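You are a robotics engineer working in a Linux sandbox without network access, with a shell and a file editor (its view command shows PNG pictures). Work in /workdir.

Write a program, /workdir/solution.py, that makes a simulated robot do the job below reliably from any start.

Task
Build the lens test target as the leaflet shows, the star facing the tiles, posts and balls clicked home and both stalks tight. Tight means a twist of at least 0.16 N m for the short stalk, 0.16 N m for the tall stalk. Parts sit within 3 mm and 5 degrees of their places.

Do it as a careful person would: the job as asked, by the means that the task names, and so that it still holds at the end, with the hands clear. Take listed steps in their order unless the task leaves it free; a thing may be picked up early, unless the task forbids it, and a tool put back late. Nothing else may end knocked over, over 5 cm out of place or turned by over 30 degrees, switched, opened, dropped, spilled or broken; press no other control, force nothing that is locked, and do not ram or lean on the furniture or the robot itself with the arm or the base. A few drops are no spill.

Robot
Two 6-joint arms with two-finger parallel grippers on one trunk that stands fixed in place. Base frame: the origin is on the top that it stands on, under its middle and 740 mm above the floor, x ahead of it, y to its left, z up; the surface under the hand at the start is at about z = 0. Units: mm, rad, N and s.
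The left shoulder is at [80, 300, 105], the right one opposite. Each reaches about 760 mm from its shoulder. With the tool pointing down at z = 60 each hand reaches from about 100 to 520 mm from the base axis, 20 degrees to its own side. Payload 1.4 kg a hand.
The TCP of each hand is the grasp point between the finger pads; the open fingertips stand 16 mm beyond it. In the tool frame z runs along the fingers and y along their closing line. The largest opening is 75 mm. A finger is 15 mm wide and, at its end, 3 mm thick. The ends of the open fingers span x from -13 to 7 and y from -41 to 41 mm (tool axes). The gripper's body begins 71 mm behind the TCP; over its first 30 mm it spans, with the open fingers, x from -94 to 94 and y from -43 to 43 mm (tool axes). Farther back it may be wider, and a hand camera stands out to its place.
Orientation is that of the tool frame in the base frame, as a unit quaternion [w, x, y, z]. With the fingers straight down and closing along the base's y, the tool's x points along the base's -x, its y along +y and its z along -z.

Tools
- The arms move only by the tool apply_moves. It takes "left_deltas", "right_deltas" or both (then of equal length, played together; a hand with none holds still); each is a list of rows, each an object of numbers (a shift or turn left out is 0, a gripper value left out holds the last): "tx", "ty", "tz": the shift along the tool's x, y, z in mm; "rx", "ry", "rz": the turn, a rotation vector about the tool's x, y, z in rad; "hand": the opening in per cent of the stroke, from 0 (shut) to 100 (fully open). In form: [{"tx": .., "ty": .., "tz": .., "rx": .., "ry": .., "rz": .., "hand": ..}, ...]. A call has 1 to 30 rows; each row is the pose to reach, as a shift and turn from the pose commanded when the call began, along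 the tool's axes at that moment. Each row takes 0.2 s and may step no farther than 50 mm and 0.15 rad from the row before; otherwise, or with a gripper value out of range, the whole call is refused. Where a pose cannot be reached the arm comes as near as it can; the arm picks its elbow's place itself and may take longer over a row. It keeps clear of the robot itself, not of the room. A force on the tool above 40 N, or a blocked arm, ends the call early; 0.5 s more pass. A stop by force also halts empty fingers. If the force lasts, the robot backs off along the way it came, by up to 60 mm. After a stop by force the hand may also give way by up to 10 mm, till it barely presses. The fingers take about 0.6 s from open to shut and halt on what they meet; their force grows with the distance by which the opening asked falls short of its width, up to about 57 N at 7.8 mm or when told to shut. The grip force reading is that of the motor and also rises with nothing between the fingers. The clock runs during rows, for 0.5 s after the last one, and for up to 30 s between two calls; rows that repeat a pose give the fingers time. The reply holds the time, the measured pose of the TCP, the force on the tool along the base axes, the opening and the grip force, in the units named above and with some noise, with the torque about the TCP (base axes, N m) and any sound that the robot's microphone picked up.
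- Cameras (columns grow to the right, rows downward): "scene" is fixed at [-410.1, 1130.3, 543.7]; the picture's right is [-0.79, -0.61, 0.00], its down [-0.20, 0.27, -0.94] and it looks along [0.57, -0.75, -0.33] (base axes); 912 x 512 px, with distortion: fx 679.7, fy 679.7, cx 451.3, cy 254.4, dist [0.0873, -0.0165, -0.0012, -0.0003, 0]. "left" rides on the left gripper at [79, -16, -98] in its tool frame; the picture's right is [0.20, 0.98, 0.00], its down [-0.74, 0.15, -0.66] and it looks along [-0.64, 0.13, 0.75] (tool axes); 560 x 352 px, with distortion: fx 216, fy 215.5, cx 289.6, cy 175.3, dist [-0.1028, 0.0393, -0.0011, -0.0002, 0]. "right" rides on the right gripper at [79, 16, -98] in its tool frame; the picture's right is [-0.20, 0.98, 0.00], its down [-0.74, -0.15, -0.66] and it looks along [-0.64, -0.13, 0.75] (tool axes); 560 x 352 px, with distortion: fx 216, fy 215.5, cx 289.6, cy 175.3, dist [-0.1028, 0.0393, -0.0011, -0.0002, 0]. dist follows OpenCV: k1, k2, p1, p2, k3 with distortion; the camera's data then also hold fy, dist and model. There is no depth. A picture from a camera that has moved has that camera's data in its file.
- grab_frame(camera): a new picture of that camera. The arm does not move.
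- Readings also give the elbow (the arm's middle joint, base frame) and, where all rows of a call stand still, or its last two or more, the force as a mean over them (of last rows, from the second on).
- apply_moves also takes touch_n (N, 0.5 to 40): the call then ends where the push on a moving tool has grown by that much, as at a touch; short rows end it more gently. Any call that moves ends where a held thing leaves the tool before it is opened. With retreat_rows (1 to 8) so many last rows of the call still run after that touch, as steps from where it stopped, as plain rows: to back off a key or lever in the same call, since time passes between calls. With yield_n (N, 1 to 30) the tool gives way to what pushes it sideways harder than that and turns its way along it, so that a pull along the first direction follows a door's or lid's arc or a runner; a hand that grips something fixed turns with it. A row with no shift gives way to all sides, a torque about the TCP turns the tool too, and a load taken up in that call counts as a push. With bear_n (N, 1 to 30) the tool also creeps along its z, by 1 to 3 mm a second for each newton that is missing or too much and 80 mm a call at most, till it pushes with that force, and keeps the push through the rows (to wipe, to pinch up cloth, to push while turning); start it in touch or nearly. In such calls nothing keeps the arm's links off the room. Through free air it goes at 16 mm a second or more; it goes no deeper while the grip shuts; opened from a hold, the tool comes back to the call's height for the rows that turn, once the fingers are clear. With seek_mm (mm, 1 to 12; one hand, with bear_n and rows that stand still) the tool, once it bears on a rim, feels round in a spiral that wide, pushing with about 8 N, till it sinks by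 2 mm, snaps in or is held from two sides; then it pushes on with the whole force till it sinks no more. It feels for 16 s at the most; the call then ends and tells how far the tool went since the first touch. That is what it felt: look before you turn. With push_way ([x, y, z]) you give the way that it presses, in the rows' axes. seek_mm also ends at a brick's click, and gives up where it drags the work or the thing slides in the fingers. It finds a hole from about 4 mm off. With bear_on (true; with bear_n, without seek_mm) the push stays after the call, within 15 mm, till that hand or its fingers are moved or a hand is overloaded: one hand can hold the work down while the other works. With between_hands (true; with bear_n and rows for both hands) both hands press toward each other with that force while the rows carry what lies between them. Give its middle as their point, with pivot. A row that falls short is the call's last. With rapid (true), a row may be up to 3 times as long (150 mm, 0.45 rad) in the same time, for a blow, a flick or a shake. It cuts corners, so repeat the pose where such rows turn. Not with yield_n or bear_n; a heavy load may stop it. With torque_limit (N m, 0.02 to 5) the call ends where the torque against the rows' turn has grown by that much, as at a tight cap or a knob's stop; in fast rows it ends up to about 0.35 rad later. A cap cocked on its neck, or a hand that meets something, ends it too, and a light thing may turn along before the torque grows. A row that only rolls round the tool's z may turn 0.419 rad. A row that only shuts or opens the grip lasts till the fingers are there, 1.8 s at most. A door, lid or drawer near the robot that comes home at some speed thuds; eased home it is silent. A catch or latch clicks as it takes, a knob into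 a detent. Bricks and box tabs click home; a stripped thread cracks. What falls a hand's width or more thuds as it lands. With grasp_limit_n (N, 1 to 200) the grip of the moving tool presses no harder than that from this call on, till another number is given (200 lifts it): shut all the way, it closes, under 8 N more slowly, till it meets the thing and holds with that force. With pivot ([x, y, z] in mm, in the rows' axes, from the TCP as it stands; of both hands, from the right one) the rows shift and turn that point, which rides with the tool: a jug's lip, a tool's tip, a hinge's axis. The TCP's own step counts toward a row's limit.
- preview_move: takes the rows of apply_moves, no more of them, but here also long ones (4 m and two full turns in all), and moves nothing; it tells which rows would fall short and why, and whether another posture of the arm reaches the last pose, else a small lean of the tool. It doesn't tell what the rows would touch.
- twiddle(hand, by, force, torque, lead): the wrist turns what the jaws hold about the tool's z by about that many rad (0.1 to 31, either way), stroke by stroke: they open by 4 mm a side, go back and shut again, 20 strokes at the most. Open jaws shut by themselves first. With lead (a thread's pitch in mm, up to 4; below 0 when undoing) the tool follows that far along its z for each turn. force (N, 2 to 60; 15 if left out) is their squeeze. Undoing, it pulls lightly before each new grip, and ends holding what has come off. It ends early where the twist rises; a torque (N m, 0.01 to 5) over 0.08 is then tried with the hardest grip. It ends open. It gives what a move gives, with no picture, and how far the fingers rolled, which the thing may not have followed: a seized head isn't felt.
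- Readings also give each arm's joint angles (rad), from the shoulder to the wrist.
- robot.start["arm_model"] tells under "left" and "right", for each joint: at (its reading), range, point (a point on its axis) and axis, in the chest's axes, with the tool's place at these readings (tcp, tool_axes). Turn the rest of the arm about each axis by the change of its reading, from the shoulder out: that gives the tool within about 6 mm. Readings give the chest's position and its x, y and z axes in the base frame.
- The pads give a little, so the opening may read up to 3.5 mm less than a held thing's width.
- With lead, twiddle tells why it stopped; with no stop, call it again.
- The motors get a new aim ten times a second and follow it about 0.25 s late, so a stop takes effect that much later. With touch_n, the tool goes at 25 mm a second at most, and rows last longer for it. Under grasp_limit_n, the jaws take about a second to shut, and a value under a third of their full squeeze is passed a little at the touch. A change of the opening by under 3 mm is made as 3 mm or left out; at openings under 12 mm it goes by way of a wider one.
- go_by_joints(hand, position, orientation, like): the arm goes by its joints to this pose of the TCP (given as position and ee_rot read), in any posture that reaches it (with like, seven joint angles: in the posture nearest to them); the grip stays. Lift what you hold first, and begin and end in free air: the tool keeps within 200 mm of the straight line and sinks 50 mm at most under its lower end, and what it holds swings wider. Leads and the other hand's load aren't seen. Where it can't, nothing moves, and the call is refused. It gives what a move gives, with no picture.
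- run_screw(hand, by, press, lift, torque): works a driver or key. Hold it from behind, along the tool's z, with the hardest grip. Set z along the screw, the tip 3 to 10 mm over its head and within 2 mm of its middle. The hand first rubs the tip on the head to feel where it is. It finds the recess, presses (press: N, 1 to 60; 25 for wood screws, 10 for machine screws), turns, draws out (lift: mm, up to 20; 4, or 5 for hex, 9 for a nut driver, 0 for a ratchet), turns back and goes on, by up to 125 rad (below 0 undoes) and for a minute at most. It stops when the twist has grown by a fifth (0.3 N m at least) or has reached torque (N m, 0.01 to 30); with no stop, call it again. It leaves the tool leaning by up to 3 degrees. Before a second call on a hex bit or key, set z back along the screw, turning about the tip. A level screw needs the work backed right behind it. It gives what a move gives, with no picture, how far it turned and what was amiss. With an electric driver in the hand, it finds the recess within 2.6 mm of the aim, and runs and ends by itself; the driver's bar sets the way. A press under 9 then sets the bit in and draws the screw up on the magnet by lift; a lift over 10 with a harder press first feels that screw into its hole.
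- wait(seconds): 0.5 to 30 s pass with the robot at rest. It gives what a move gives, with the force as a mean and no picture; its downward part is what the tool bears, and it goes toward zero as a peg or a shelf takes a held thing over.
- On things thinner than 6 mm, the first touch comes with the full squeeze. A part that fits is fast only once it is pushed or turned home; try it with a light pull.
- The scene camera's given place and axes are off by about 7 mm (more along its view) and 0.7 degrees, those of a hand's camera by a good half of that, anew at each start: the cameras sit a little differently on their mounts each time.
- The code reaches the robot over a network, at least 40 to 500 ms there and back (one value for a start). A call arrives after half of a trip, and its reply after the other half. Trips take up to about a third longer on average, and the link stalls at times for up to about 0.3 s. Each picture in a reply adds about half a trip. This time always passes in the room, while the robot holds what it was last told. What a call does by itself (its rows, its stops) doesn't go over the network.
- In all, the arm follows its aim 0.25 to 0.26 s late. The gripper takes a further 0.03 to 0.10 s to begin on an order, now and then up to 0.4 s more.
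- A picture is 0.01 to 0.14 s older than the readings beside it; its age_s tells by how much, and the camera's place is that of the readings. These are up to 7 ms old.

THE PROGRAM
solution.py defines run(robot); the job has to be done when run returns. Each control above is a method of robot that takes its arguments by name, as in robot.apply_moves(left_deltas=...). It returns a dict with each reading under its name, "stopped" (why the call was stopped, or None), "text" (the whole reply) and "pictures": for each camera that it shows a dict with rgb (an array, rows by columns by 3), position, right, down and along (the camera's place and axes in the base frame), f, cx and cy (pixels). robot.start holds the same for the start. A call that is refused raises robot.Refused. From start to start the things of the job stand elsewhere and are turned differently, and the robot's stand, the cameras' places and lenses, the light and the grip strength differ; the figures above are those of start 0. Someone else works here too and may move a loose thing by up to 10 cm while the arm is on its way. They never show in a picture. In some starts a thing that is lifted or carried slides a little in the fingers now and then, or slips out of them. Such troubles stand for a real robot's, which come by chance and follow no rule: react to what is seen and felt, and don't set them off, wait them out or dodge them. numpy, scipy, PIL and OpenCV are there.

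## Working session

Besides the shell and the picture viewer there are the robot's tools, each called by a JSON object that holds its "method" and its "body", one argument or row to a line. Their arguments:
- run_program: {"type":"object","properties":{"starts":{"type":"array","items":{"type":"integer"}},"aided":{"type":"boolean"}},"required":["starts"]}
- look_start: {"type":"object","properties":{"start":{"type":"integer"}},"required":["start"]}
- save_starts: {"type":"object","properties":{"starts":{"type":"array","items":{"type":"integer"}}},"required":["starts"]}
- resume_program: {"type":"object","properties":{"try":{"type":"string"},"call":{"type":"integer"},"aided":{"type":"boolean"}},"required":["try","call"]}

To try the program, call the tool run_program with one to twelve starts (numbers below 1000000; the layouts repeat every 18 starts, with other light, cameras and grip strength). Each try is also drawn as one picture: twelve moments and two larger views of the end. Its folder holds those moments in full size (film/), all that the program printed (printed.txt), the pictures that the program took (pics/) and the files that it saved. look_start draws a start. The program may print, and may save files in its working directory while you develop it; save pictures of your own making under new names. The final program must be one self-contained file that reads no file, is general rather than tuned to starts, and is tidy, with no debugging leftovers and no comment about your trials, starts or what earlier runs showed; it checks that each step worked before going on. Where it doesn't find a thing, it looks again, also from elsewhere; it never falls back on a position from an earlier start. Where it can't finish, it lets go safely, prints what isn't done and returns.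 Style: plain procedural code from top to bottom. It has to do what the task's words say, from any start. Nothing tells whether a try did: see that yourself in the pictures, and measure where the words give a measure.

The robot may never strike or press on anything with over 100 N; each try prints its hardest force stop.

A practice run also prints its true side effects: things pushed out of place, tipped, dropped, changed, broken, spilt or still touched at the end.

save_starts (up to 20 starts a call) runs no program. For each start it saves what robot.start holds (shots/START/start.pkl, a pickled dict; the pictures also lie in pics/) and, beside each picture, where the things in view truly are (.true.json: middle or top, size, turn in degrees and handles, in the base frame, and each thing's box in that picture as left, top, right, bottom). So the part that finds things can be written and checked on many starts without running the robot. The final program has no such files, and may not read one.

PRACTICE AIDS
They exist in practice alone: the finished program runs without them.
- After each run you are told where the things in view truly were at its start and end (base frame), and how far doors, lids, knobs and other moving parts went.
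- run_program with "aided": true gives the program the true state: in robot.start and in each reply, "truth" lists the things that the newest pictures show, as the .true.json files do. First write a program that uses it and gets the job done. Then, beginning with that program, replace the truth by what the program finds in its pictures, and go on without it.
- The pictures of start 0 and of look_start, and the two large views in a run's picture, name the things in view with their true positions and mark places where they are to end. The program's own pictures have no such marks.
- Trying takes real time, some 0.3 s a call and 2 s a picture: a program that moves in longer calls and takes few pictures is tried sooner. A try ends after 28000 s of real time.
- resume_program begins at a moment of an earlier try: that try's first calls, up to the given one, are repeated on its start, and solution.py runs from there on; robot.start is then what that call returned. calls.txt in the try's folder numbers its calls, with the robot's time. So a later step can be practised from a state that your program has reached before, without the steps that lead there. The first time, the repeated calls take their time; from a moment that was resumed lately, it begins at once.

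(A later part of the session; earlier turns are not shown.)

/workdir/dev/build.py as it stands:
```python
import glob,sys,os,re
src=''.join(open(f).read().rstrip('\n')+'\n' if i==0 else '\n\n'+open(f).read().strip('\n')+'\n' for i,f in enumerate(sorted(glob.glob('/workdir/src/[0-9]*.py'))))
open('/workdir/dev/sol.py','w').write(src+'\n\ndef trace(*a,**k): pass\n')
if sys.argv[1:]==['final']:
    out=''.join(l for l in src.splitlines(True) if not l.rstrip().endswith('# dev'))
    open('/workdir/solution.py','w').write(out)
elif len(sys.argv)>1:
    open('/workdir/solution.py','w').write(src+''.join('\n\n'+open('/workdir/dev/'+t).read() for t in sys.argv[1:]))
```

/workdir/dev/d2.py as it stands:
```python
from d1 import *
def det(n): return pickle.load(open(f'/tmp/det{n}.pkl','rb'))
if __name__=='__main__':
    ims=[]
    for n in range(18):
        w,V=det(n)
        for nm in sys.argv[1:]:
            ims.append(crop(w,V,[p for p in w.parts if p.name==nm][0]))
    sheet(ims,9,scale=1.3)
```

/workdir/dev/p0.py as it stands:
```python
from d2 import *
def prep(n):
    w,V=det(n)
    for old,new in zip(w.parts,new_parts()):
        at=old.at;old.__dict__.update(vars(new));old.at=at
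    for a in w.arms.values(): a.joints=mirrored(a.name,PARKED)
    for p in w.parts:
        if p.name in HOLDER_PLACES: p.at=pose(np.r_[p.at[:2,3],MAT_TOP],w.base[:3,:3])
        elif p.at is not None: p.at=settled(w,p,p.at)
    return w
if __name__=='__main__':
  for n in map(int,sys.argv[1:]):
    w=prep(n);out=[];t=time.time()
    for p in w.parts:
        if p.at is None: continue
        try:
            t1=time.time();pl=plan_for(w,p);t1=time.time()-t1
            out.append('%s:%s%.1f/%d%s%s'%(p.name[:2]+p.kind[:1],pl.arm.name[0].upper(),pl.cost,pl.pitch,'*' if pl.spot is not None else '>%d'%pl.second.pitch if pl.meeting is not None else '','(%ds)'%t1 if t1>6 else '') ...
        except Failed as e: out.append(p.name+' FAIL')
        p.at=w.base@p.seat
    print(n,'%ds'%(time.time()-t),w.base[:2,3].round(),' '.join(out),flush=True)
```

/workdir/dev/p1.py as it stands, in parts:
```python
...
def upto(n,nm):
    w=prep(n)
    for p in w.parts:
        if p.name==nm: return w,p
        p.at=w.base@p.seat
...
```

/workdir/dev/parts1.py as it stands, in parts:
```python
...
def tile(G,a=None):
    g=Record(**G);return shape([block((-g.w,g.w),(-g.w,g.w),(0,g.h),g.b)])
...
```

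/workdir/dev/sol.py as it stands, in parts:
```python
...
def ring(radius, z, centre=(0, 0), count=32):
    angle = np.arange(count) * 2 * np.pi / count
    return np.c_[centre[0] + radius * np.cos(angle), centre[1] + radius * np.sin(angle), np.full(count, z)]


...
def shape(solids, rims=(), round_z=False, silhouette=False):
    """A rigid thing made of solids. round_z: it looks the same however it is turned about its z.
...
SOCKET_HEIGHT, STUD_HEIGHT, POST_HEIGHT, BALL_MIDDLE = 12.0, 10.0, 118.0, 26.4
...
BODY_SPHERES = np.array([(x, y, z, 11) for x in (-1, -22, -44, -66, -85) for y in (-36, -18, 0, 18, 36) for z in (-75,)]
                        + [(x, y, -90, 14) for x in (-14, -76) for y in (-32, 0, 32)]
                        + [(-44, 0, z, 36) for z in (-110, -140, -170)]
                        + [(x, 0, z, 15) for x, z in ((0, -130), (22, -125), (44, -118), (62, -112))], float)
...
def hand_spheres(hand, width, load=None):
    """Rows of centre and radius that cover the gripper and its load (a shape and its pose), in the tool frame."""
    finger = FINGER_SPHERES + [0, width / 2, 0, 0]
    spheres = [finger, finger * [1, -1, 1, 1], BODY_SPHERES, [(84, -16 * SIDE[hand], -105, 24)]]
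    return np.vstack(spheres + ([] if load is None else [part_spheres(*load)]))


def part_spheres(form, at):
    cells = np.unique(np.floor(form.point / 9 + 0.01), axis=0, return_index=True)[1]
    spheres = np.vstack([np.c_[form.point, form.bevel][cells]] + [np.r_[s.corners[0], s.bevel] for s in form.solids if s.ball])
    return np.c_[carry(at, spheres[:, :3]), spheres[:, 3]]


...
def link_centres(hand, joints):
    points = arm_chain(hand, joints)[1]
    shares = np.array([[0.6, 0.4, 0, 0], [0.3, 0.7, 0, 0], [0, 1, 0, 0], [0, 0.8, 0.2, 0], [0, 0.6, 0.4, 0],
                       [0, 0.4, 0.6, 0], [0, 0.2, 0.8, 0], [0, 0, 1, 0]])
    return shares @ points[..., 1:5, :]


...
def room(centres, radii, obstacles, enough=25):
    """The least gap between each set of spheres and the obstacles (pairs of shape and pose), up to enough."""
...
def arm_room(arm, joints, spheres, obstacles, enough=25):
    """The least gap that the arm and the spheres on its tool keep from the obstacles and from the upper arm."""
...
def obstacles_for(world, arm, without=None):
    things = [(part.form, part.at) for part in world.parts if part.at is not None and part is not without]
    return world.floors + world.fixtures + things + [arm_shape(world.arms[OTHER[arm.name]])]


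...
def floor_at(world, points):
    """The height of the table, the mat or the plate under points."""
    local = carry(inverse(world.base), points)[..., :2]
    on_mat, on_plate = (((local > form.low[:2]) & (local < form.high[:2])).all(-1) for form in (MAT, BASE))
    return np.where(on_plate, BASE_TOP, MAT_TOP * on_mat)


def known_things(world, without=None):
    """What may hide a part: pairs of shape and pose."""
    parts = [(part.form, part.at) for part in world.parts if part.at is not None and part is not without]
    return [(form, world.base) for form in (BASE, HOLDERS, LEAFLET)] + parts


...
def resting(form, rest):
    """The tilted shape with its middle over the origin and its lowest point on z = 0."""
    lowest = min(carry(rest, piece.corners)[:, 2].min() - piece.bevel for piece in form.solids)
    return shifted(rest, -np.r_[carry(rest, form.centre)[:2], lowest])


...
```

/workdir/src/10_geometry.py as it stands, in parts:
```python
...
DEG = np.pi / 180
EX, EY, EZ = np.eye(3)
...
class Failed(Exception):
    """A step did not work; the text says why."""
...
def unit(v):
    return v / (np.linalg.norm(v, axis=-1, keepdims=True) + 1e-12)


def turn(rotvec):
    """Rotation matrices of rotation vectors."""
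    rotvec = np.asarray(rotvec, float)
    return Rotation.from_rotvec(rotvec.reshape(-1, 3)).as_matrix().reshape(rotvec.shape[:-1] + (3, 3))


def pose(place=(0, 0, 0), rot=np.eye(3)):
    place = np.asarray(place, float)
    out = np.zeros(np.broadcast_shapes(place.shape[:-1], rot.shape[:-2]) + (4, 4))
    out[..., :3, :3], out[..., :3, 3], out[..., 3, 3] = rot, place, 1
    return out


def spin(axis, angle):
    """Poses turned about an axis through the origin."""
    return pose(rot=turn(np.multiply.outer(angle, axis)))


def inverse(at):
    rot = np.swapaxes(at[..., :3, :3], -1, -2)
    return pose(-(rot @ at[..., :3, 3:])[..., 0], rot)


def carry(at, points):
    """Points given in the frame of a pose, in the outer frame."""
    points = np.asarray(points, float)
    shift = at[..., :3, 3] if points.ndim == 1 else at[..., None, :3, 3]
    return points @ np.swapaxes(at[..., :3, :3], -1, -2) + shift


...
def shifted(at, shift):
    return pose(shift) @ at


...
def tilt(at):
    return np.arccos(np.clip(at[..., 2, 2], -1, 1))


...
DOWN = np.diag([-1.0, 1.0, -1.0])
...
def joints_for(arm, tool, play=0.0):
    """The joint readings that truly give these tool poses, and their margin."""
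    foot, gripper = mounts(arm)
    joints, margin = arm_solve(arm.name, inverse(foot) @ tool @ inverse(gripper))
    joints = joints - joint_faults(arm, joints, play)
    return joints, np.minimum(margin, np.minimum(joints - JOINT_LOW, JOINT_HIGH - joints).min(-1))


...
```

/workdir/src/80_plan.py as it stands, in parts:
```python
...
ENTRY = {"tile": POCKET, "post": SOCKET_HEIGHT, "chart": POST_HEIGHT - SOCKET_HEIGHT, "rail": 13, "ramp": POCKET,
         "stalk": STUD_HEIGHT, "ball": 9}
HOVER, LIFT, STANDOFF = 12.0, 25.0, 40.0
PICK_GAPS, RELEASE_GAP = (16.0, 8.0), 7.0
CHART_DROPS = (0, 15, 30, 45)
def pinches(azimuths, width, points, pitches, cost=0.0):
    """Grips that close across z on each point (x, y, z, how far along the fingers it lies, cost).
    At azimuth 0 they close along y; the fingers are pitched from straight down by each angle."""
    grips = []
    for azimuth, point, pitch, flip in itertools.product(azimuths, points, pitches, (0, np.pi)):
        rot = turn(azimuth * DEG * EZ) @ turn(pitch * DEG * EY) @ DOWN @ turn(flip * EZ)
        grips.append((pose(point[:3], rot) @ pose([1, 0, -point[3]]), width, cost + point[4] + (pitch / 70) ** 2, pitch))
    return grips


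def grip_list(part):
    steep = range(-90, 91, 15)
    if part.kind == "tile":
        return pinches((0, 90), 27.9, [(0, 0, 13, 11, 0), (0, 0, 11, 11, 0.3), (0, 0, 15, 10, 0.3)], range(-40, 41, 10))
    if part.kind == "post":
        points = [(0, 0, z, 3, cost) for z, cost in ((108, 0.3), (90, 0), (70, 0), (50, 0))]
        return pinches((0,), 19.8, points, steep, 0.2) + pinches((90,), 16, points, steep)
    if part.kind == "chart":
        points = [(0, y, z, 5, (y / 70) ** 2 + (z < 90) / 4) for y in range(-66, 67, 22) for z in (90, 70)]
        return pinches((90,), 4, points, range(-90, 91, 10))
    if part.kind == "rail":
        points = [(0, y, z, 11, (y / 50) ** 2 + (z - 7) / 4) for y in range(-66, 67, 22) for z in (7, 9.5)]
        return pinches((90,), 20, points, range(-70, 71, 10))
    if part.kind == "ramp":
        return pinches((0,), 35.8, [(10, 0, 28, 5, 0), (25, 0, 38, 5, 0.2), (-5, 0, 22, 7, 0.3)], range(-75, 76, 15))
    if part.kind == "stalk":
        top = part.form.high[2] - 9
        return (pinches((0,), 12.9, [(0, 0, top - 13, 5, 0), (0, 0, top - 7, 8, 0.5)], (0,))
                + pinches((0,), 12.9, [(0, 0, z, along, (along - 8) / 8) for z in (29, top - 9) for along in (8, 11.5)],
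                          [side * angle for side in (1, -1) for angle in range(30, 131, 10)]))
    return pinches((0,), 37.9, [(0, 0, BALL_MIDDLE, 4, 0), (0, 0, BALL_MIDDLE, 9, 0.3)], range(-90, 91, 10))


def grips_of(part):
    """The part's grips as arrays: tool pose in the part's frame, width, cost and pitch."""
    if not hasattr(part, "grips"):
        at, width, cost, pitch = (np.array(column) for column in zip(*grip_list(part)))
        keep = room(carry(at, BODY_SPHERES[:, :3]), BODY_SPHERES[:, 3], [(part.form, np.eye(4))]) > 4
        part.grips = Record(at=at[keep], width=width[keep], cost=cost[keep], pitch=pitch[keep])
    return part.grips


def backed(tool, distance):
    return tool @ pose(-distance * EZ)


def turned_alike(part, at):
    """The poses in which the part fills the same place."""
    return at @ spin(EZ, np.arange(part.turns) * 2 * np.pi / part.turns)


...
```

View /tmp/a.png

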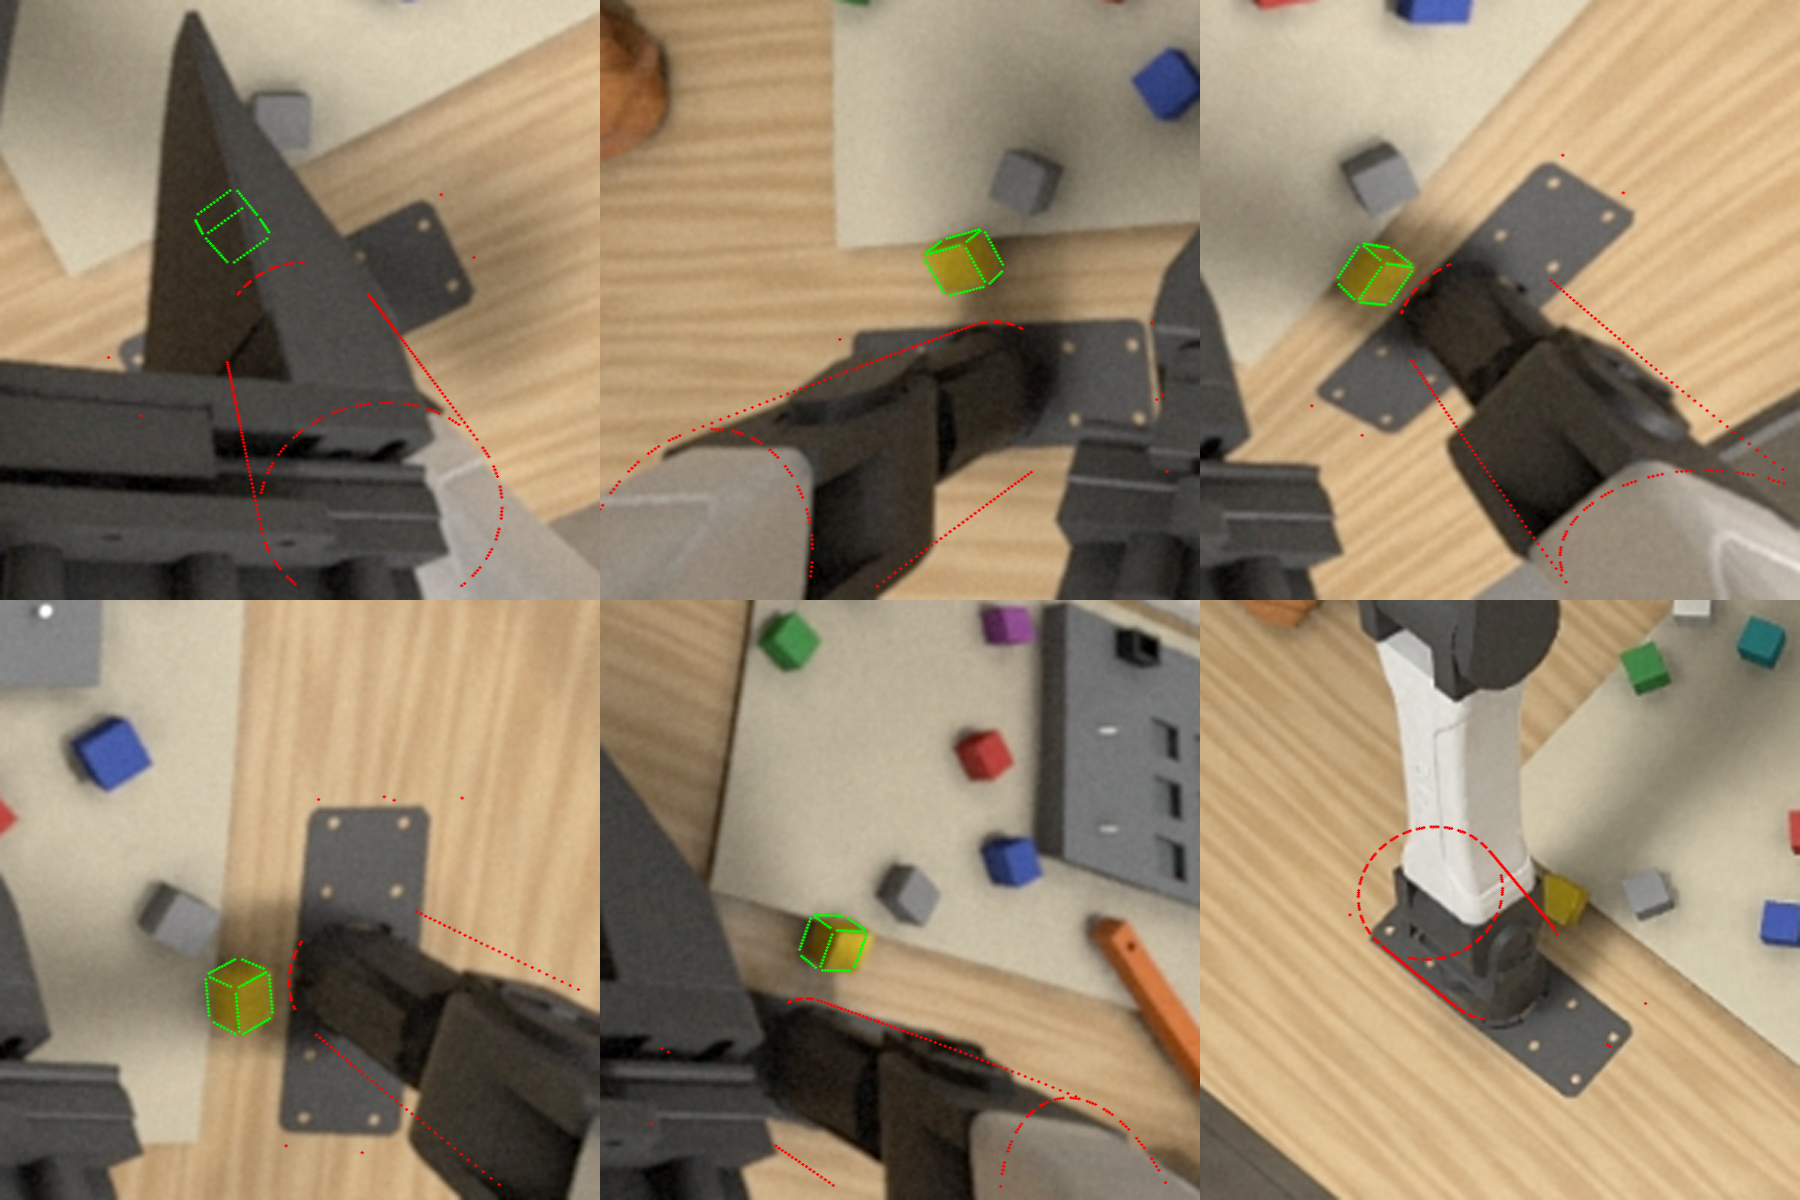

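```bash
cd /workdir/dev; export OMP_NUM_THREADS=1 OPENBLAS_NUM_THREADS=1; cat > p4.py <<'E'
from p1 import *
for n in (0,2,7,8,10,16,1,5):
  for nm,zs in(('tall stalk',(73,60,50,40,30)),('short stalk',(38,30,25))):
    w,p=upto(n,nm)
    for q in w.parts:
        if q.kind in('stalk','ball'): q.at=None
    for a in w.arms.values():
      for z in zs:
        R=np.arange(0,360,10)
        T=w.base@p.seat@pose([0,0,z-5])@spin(EZ,R*DEG)@pose(rot=DOWN)
        st=np.stack([T,shifted(T,10*EZ),shifted(T,18*EZ)],1);j,m=joints_for(a,st);sp=hand_spheres(a.name,21)
        side=arm_room(a,j,sp,obstacles_for(w,a,p)[4:],12)
        s=''.join('.' if m[i,:2].min()<.02 else 'x' if side[i].min()<2 else 'o' if m[i,2]<.02 else '#' for i in range(len(R)))
        if '#' in s or 'o' in s or z==zs[0]: print(n,w.base[:2,3].round(),nm[:5],a.name[0],z,s)
E
python3 p4.py | sed 's/np.float64//g'
```

```text
0 [373. 130.] tall  l 73 xxx#########...........######xxxxxxx
0 [373. 130.] tall  l 60 xxxx########...........######xxxxxxx
0 [373. 130.] tall  l 50 xxxx#######x...........######xxxxxxx
0 [373. 130.] tall  l 40 xxxx#######x...........######xxxxxxx
0 [373. 130.] tall  l 30 xxxx#######x...........######xxxxxxx
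0 [373. 130.] tall  r 73 ....................................
0 [373. 130.] short l 38 ###########............#############
0 [373. 130.] short l 30 ###########............#############
0 [373. 130.] short l 25 ###########............#############
0 [373. 130.] short r 38 ....................................
2 [ 386. -265.] tall  l 73 ....................................
2 [ 386. -265.] tall  r 73 xxx############............###xxxxxx
2 [ 386. -265.] tall  r 60 xxxx###########............##xxxxxxx
2 [ 386. -265.] tall  r 50 xxxx##########x............##xxxxxxx
2 [ 386. -265.] tall  r 40 xxxx##########x............##xxxxxxx
2 [ 386. -265.] tall  r 30 xxxx##########x............##xxxxxxx
2 [ 386. -265.] short l 38 ....................................
2 [ 386. -265.] short r 38 ################...........#########
2 [ 386. -265.] short r 30 ################...........#########
2 [ 386. -265.] short r 25 ################...........#########
7 [332.  78.] tall  l 73 xxx########...........#######xxxxxxx
7 [332.  78.] tall  l 60 xxxx#######...........#######xxxxxxx
7 [332.  78.] tall  l 50 xxxx#######...........#######xxxxxxx
7 [332.  78.] tall  l 40 xxxx#######...........#######xxxxxxx
7 [332.  78.] tall  l 30 xxxx#######...........#######xxxxxxx
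7 [332.  78.] tall  r 73 ....................................
7 [332.  78.] short l 38 ##########...........###############
7 [332.  78.] short l 30 ##########...........###############
7 [332.  78.] short l 25 ##########...........###############
7 [332.  78.] short r 38 ....................................
8 [336. -22.] tall  l 73 xxx######............#########xxxxxx
8 [336. -22.] tall  l 60 xxxx#####............########xxxxxxx
8 [336. -22.] tall  l 50 xxxx#####............########xxxxxxx
8 [336. -22.] tall  l 40 xxxx#####............########xxxxxxx
8 [336. -22.] tall  l 30 xxxx#####............########xxxxxxx
8 [336. -22.] tall  r 73 ....................................
8 [336. -22.] short l 38 ########............################
8 [336. -22.] short l 30 ########............################
8 [336. -22.] short l 25 ########............################
8 [336. -22.] short r 38 o...........o######............#####
8 [336. -22.] short r 30 #oo........o#######............#####
8 [336. -22.] short r 25 ##oo......o########............#####
10 [383. -75.] tall  l 73 ...o#####...........o#####o.........
10 [383. -75.] tall  l 60 xxxx#####...........########oxx....x
10 [383. -75.] tall  l 50 xxxx#####...........#########xxxxxxx
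10 [383. -75.] tall  l 40 xxxx#####...........#########xxxxxxx
10 [383. -75.] tall  l 30 xxxx#####...........#########xxxxxxx
10 [383. -75.] tall  r 73 ....................................
10 [383. -75.] short l 38 ########............################
10 [383. -75.] short l 30 ########............################
10 [383. -75.] short l 25 ########............################
10 [383. -75.] short r 38 ####oooo##########............######
10 [383. -75.] short r 30 ##################............######
10 [383. -75.] short r 25 ##################............######
16 [379. -68.] tall  l 73 xxx######............#######oo......
16 [379. -68.] tall  l 60 xxxx#####............########xxxxxxx
16 [379. -68.] tall  l 50 xxxx#####............########xxxxxxx
16 [379. -68.] tall  l 40 xxxx#####............########xxxxxxx
16 [379. -68.] tall  l 30 xxxx#####............########xxxxxxx
16 [379. -68.] tall  r 73 ....................................
16 [379. -68.] tall  r 60 ................o............xx.....
16 [379. -68.] tall  r 30 .............#xxx............xxxxx..
16 [379. -68.] short l 38 ########............################
16 [379. -68.] short l 30 ########............################
16 [379. -68.] short l 25 ########............################
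16 [379. -68.] short r 38 ##################............######
16 [379. -68.] short r 30 ##################............######
16 [379. -68.] short r 25 ##################............######
1 [371. -15.] tall  l 73 xxx######............########xxxxxxx
1 [371. -15.] tall  l 60 xxxx#####............########xxxxxxx
1 [371. -15.] tall  l 50 xxxx#####............########xxxxxxx
1 [371. -15.] tall  l 40 xxxx#####............########xxxxxxx
1 [371. -15.] tall  l 30 xxxx#####............########xxxxxxx
1 [371. -15.] tall  r 73 ....................................
1 [371. -15.] short l 38 #########...........################
1 [371. -15.] short l 30 #########...........################
1 [371. -15.] short l 25 #########...........################
1 [371. -15.] short r 38 ..............o###............####o.
1 [371. -15.] short r 30 .............o####............#####o
1 [371. -15.] short r 25 .............o####............#####o
5 [374.  28.] tall  l 73 xxx#######............########xxxxxx
5 [374.  28.] tall  l 60 xxxx######............#######xxxxxxx
5 [374.  28.] tall  l 50 xxxx######............#######xxxxxxx
5 [374.  28.] tall  l 40 xxxx######............#######xxxxxxx
5 [374.  28.] tall  l 30 xxxx######............#######xxxxxxx
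5 [374.  28.] tall  r 73 ....................................
5 [374.  28.] short l 38 #########............###############
5 [374.  28.] short l 30 #########............###############
5 [374.  28.] short l 25 #########............###############
5 [374.  28.] short r 38 ....................................
5 [374.  28.] short r 25 ..................o.................
```

```bash
cd /workdir; export OMP_NUM_THREADS=1 OPENBLAS_NUM_THREADS=1
python3 - <<'E'
p='/workdir/src/80_plan.py';s=open(p).read()
head=s[:s.index("def grip_list(part):")]
body='''def grip_list(part):
    steep = range(-90, 91, 15)
    if part.kind == "tile":
        return pinches((0, 90), 27.9, [(0, 0, 13, 11, 0), (0, 0, 11, 11, 0.3), (0, 0, 15, 10, 0.3)], range(-40, 41, 10))
    if part.kind == "post":
        points = [(0, 0, z, 3, cost) for z, cost in ((108, 0.3), (90, 0), (70, 0), (50, 0))]
        return pinches((0,), 19.8, points, steep, 0.2) + pinches((90,), 16, points, steep)
    if part.kind == "chart":
        points = [(0, y, z, 5, (y / 70) ** 2 + (90 - z) / 80) for y in range(-66, 67, 22) for z in (90, 70, 50, 25)]
        return pinches((90,), 4, points, range(-110, 111, 10))
    if part.kind == "rail":
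        points = [(0, y, z, 11, (y / 50) ** 2 + (z - 7) / 4) for y in range(-66, 67, 22) for z in (7, 9.5)]
        return pinches((90,), 20, points, range(-70, 71, 10))
    if part.kind == "ramp":
        return pinches((0,), 35.8, [(10, 0, 28, 5, 0), (25, 0, 38, 5, 0.2), (-5, 0, 22, 7, 0.3)], range(-75, 76, 15))
    if part.kind == "stalk":
        top, across = part.form.high[2] - 9, [side * angle for side in (1, -1) for angle in range(30, 141, 10)]
        return (pinches((0, 90), 12.9, [(0, 0, z, 5, abs(top - 13 - z) / 30) for z in np.arange(top - 13, 31, -15)], (0,))
                + pinches((0,), 12.9, [(0, 0, z, along, (along - 8) / 8) for z in (29, top - 9) for along in (8, 11.5)], across)
                + pinches((0,), 25.6, [(0, 0, 7, 7, 0)], across))
    return pinches((0,), 37.9, [(0, 0, BALL_MIDDLE, 4, 0), (0, 0, BALL_MIDDLE, 9, 0.3)], range(-90, 91, 10))


def grips_of(part):
    """The part's grips as arrays: tool pose in the part's frame, width and cost."""
    if not hasattr(part, "grips"):
        at, width, cost = (np.array(column) for column in zip(*grip_list(part)))
        keep = room(carry(at, BODY_SPHERES[:, :3]), BODY_SPHERES[:, 3], [(part.form, np.eye(4))]) > 8
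        part.grips = Record(at=at[keep], width=width[keep], cost=cost[keep])
    return part.grips


def backed(tool, distance):
    return tool @ pose(-distance * EZ)


def turned_alike(part, at):
    """The poses in which the part fills the same place."""
    return at @ spin(EZ, np.arange(part.turns) * 2 * np.pi / part.turns)


def strain(world, arm, part, stations, openings):
    """The cost of visiting each row of tool poses at its opening; inf where that is impossible."""
    joints, margin = joints_for(arm, stations)
    margin = margin.min(1)
    cost = np.where(margin > 0.03, 3 * np.clip(1 - margin / 0.25, 0, 1) ** 2, np.inf)
    others = obstacles_for(world, arm, part)[len(world.floors):]

    def batches():
        for opening in np.unique(openings):
            rows = np.flatnonzero(np.isfinite(cost) & (openings == opening))
            for first in range(0, len(rows), 100):
                yield rows[first:first + 100], hand_spheres(arm.name, opening)

    for rows, spheres in batches():
        low = room(carry(stations[rows, 0], spheres[:, :3]), spheres[:, 3], world.floors, 4)
        cost[rows] += np.where(low > 0.3, 0.8 * (1 - low / 4) ** 2, np.inf)
    for rows, spheres in batches():
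        side = arm_room(arm, joints[rows], spheres, others, 12).min(1)
        cost[rows] += np.where(side > 1, 4 * (1 - side / 12) ** 3, np.inf)
    return cost


def cheapest(costs, poses):
    """For each grip, the least of its costs over several poses, and that pose."""
    best = costs.argmin(0)
    return costs[best, np.arange(costs.shape[1])], poses[best]


def pick_poses(world, part, at, loosely):
    """The poses that grips may assume for a part that lies so, and their costs. Closing fingers true up a slight twist."""
    if part.form.round_z and tilt(at) < 0.3:
        return turned_alike(part, at)[::2], 0
    if part.form.round_z:
        at = at @ spin(EZ, np.arctan2(-at[2, 1], -at[2, 0]))
    if part.kind == "chart":
        return at @ spin(EY, np.array([0, -2, -4]) * DEG), np.array([0, 0.5, 1.5])
    if not loosely:
        return at[None], 0
    twists = unit(world.dice.normal(size=(80, 3))) * np.linspace(0.1, 0.6, 80)[:, None]
    return at @ pose(part.form.centre, turn(twists)) @ pose(-part.form.centre), 20 * (twists ** 2).sum(1)


def pick_costs(world, arm, part, at, spare, loosely=False):
    """For each grip: the cost of taking the part with the fingers so much wider than it, and the pose that this assumes."""
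    grips, (poses, extra) = grips_of(part), pick_poses(world, part, at, loosely)
    tools = (poses[:, None] @ grips.at).reshape(-1, 4, 4)
    stations = np.stack([tools, backed(tools, 15), backed(tools, STANDOFF), shifted(tools, LIFT * EZ)], 1)
    costs = strain(world, arm, part, stations, np.tile(grips.width + spare, len(poses)))
    costs += 6 * tools[:, 2, 1] ** 2 + 0.5 * (1 + tools[:, 2, 2]) + (spare < WIDE_GAP)
    return cheapest(costs.reshape(len(poses), -1) + np.reshape(extra, (-1, 1)), poses)


def put_costs(world, arm, part, grips, poses, hover):
    """For each of the poses and each grip: the cost of lowering the part there from so high, and leaving it."""
    tools = (poses[:, None] @ grips.at).reshape(-1, 4, 4)
    hover = np.repeat(hover * np.ones(len(poses)), len(grips.at))[:, None] * EZ
    stations = np.stack([tools, shifted(tools, hover / 2), shifted(tools, hover), backed(tools, 30)], 1)
    return strain(world, arm, part, stations, np.tile(grips.width + RELEASE_GAP, len(poses))).reshape(len(poses), -1)


def seat_costs(world, arm, part, grips):
    """For each grip: the cost of seating the part, and the pose in which it is let go."""
    seats, drops = turned_alike(part, world.base @ part.seat), np.array(CHART_DROPS if part.kind == "chart" else [0])
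    seats = shifted(seats, drops[:, None] * EZ)
    usable = (grips.at[:, 2, 2] < -0.99) | (part.kind != "stalk")
    costs = np.full((len(seats), len(usable)), np.inf)
    if usable.any():
        chosen = Record(at=grips.at[usable], width=grips.width[usable])
        costs[:, usable] = put_costs(world, arm, part, chosen, seats, ENTRY[part.kind] + HOVER - drops)
    return cheapest(costs + drops[:, None] / 12 + grips.cost, seats)


def free_spots(world, part, rest):
    """Poses on the open mat or table in which the part could be put down, in random order."""
    others, lying = world.fixtures + known_things(world, part), resting(part.form, rest)
    for _ in range(1500):
        place = np.r_[world.dice.uniform((150, -450), (480, 450)), 0]
        at = pose(place + floor_at(world, place) * EZ, turn(world.dice.uniform(0, 2 * np.pi) * EZ)) @ lying
        spheres = part_spheres(part.form, at)
        round_it = (spheres[:, None, :3] + ring(8, 0, count=4)).reshape(-1, 3)
        if np.ptp(floor_at(world, round_it)) == 0 and room(spheres[None, :, :3], spheres[:, 3], others)[0] > 20:
            yield at


def hands_apart(part, arms, grips):
    """The gap between two hands at these two of a part's grips, also while they come and go."""
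    hands = [hand_spheres(arm.name, part.grips.width[grip] + WIDE_GAP) for arm, grip in zip(arms, grips)]
    near, far = ([carry(backed(part.grips.at[grip], back), hand[:, :3]) for hand, grip in zip(hands, grips)] for back in (0, 25))
    return min((cdist(one, two) - hands[0][:, 3:] - hands[1][:, 3]).min() for one, two in (near, (near[0], far[1]), (far[0], near[1])))


def meeting(world, part, arms, grips):
    """A pose in the air in which one hand can pass the part on to the other, and its cost."""
    places = world.dice.uniform((200, -150, 170), (400, 150, 330), (4000, 3))
    poses = pose(places, Rotation.random(len(places), random_state=world.dice).as_matrix()) @ pose(-part.form.centre)
    grips = part.grips.at[list(grips)]
    solved = [joints_for(arm, np.stack([backed(poses @ grip, back) for back in (0, STANDOFF)], 1)) for arm, grip in zip(arms, grips)]
    margin = np.min([margins.min(1) for _, margins in solved], 0)
    for index in np.argsort(-margin)[:min(12, (margin > 0.1).sum())]:
        rows = [joints[index] for joints, _ in solved]
        gaps = [arm_room(arm, joints, hand_spheres(arm.name, 40, (part.form, inverse(grip))), obstacles_for(world, arm, part)[:-1])
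                for arm, joints, grip in zip(arms, rows, grips)]
        if np.min(gaps) >= 25 and cdist(*[link_centres(arm.name, joints[0]) for arm, joints in zip(arms, rows)]).min() > 150:
            return 3 * np.clip(1 - margin[index] / 0.25, 0, 1) ** 2, poses[index]
    return np.inf, None


def best_way(world, part, loosely):
    """The cheapest way to take a part: straight to its seat, by the other hand, or by a spot on the table."""
    arms, grips, spares = list(world.arms.values()), grips_of(part), (LOOSE_GAP,) if loosely else (WIDE_GAP, NARROW_GAP)
    picks = [[pick_costs(world, arm, part, part.at, spare, loosely) for spare in spares] for arm in arms]
    costs = np.array([[cost for cost, _ in row] for row in picks])
    takes, seats = costs.min(1), np.array([seat_costs(world, arm, part, grips)[0] for arm in arms])

    def way(cost, which, grip, spot=None, meeting_at=None, second=None):
        spare = costs[which, :, grip].argmin()
        twist = inverse(part.at) @ picks[which][spare][1][grip]
        return Record(cost=cost, arm=arms[which], grip=twist @ grips.at[grip], width=grips.width[grip],
                      opening=grips.width[grip] + spares[spare], spot=spot, meeting=meeting_at, second=second,
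                      grasp=inverse(twist @ grips.at[grip] if part.kind == "ball" else grips.at[grip]))

    def lowest(totals):
        return (totals.min(), *np.unravel_index(totals.argmin(), totals.shape))

    best = way(*lowest(takes + seats))
    for which in range(2) if part.kind not in ("tile", "ball") else ():
        pair, totals = (arms[which], arms[1 - which]), (takes[which] + grips.cost / 2)[:, None] + seats[1 - which] + 3.5
        pairs = zip(*np.unravel_index(np.argsort(totals, None)[:2500], totals.shape))
        hopeful = itertools.takewhile(lambda both: totals[both] < best.cost, pairs)
        for both in itertools.islice((both for both in hopeful if hands_apart(part, pair, both) > 8), 12):
            cost, at = meeting(world, part, pair, both)
            if totals[both] + cost < best.cost:
                best = way(totals[both] + cost, which, both[0], meeting_at=at, second=both[1])
    for at in itertools.islice(free_spots(world, part, part.rests[0]), 0 if part.kind == "chart" else 30):
        if best.cost < takes.min() + 6:
            break
        rests = np.array([pick_costs(world, arm, part, at, WIDE_GAP)[0] for arm in arms])
        cost, which, grip = lowest(takes + rests + grips.cost + 4 + (rests + seats).min())
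        if cost < best.cost:
            best = way(cost, which, grip, spot=at)
    return best


def plan_for(world, part):
    plan = best_way(world, part, False)
    if plan.cost > 14 and part.kind not in ("chart", "rail"):
        plan = min(plan, best_way(world, part, True), key=lambda way: way.cost)
    if not np.isfinite(plan.cost):
        raise Failed(f"no grip reaches the {part.name}")
    return plan
'''
head=head.replace("PICK_GAPS, RELEASE_GAP = (16.0, 8.0), 7.0","LOOSE_GAP, WIDE_GAP, NARROW_GAP, RELEASE_GAP = 22.0, 16.0, 8.0, 7.0").replace("(pitch / 70) ** 2, pitch))","(pitch / 70) ** 2))")
open(p,'w').write(head+body)
p='/workdir/dev/p0.py';s=open(p).read()
s=s.replace("pl.pitch,","pit(inverse(pl.grasp)),").replace("pl.second.pitch","pit(p.grips.at[pl.second])").replace("def prep","def pit(g): return round(np.arccos(-g[2,2].clip(-1,1))/DEG)\ndef prep")
s=s.replace("out.append('%s:","(pl.cost>2 or pl.spot is not None) and out.append('%s:")
open(p,'w').write(s)
E
python3 dev/build.py; cd dev;(python3 p0.py 0 1 2 3 4 5 6 7 8 > /tmp/o1 2>&1 &  python3 p0.py 9 10 11 12 13 14 15 16 17 > /tmp/o2 2>&1; wait); cat /tmp/o1 /tmp/o2
```

```text
0 5s [373. 130.] stc:R8.0/60 rar:L3.0/40 tas:R4.3/70>0 shs:R4.1/70>0
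1 7s [371. -15.] stc:R8.0/10>60 rar:R2.5/30 rar:R6.0/45>45 tas:R4.7/80>0 shs:R2.2/0
2 8s [ 386. -265.] grt:R2.4/40 stc:R14.4/20>80 rar:R8.8/0>70
3 6s [375. 135.] stc:R7.8/60 rar:L2.7/30 rar:R4.2/0* tas:R4.4/70>0 shs:L2.6/0
4 8s [371. -24.] yet:L5.4/40 ret:L3.2/40 stc:R8.6/20>60 rar:L3.0/40 tas:R5.1/0* shs:R2.6/0
5 7s [374.  28.] stc:R7.2/20>60 rar:R2.2/50 rar:R4.1/0* tas:R4.4/70>0 shs:L4.6/40*
6 9s [369.  34.] yet:L2.1/0 stc:R6.7/20>60 tas:R4.9/40* shs:R5.4/120>0
7 7s [332.  78.] stc:R3.5/60 tas:R4.3/80>0 shs:R4.5/100>0 mib:R3.8/80
8 11s [336. -22.] blt:L2.6/40 yet:L12.2/20 stc:R6.8/20>60 tas:R4.7/80>0
9 8s [380.  31.] yet:L5.2/40* stc:R7.7/20>60 rar:L3.5/40 tas:R5.0/40* shs:L4.6/40*
10 21s [383. -75.] stc:R10.9/0>70 rar:R2.8/40 rar:R5.5/45>45 tas:R5.7/30* shs:R5.3/70>0(12s)
11 7s [377. 131.] blt:L5.0/40* stc:R7.7/60 rar:L4.5/40 tas:L5.1/40* shs:R4.2/80>0 mib:R5.8/50*
12 9s [377.  30.] stc:R7.2/20>60 rar:R2.3/50 tas:R4.5/80>0 shs:R5.9/130>0 grb:L3.0/32
13 11s [370.  18.] stc:R7.2/20>60 rar:R3.4/15 tas:R5.1/30* shs:R4.2/80>0
14 8s [384.  32.] stc:R8.1/20>60 rar:L2.3/40 rar:R4.3/0* tas:R4.8/80>0 shs:R4.1/0*
15 13s [376.  87.] stc:R6.7/20>60 rar:L2.3/40 tas:L5.2/50* shs:L4.3/30* mib:L6.4/90*
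16 6s [379. -68.] grt:L2.5/40 stc:R9.9/0>60 rar:R4.4/40 tas:R5.3/80>0 shs:R4.4/90>0
17 8s [377.  80.] stc:R6.7/30>60 rar:R5.0/60>45 tas:L5.2/50* shs:R4.2/80>0
```

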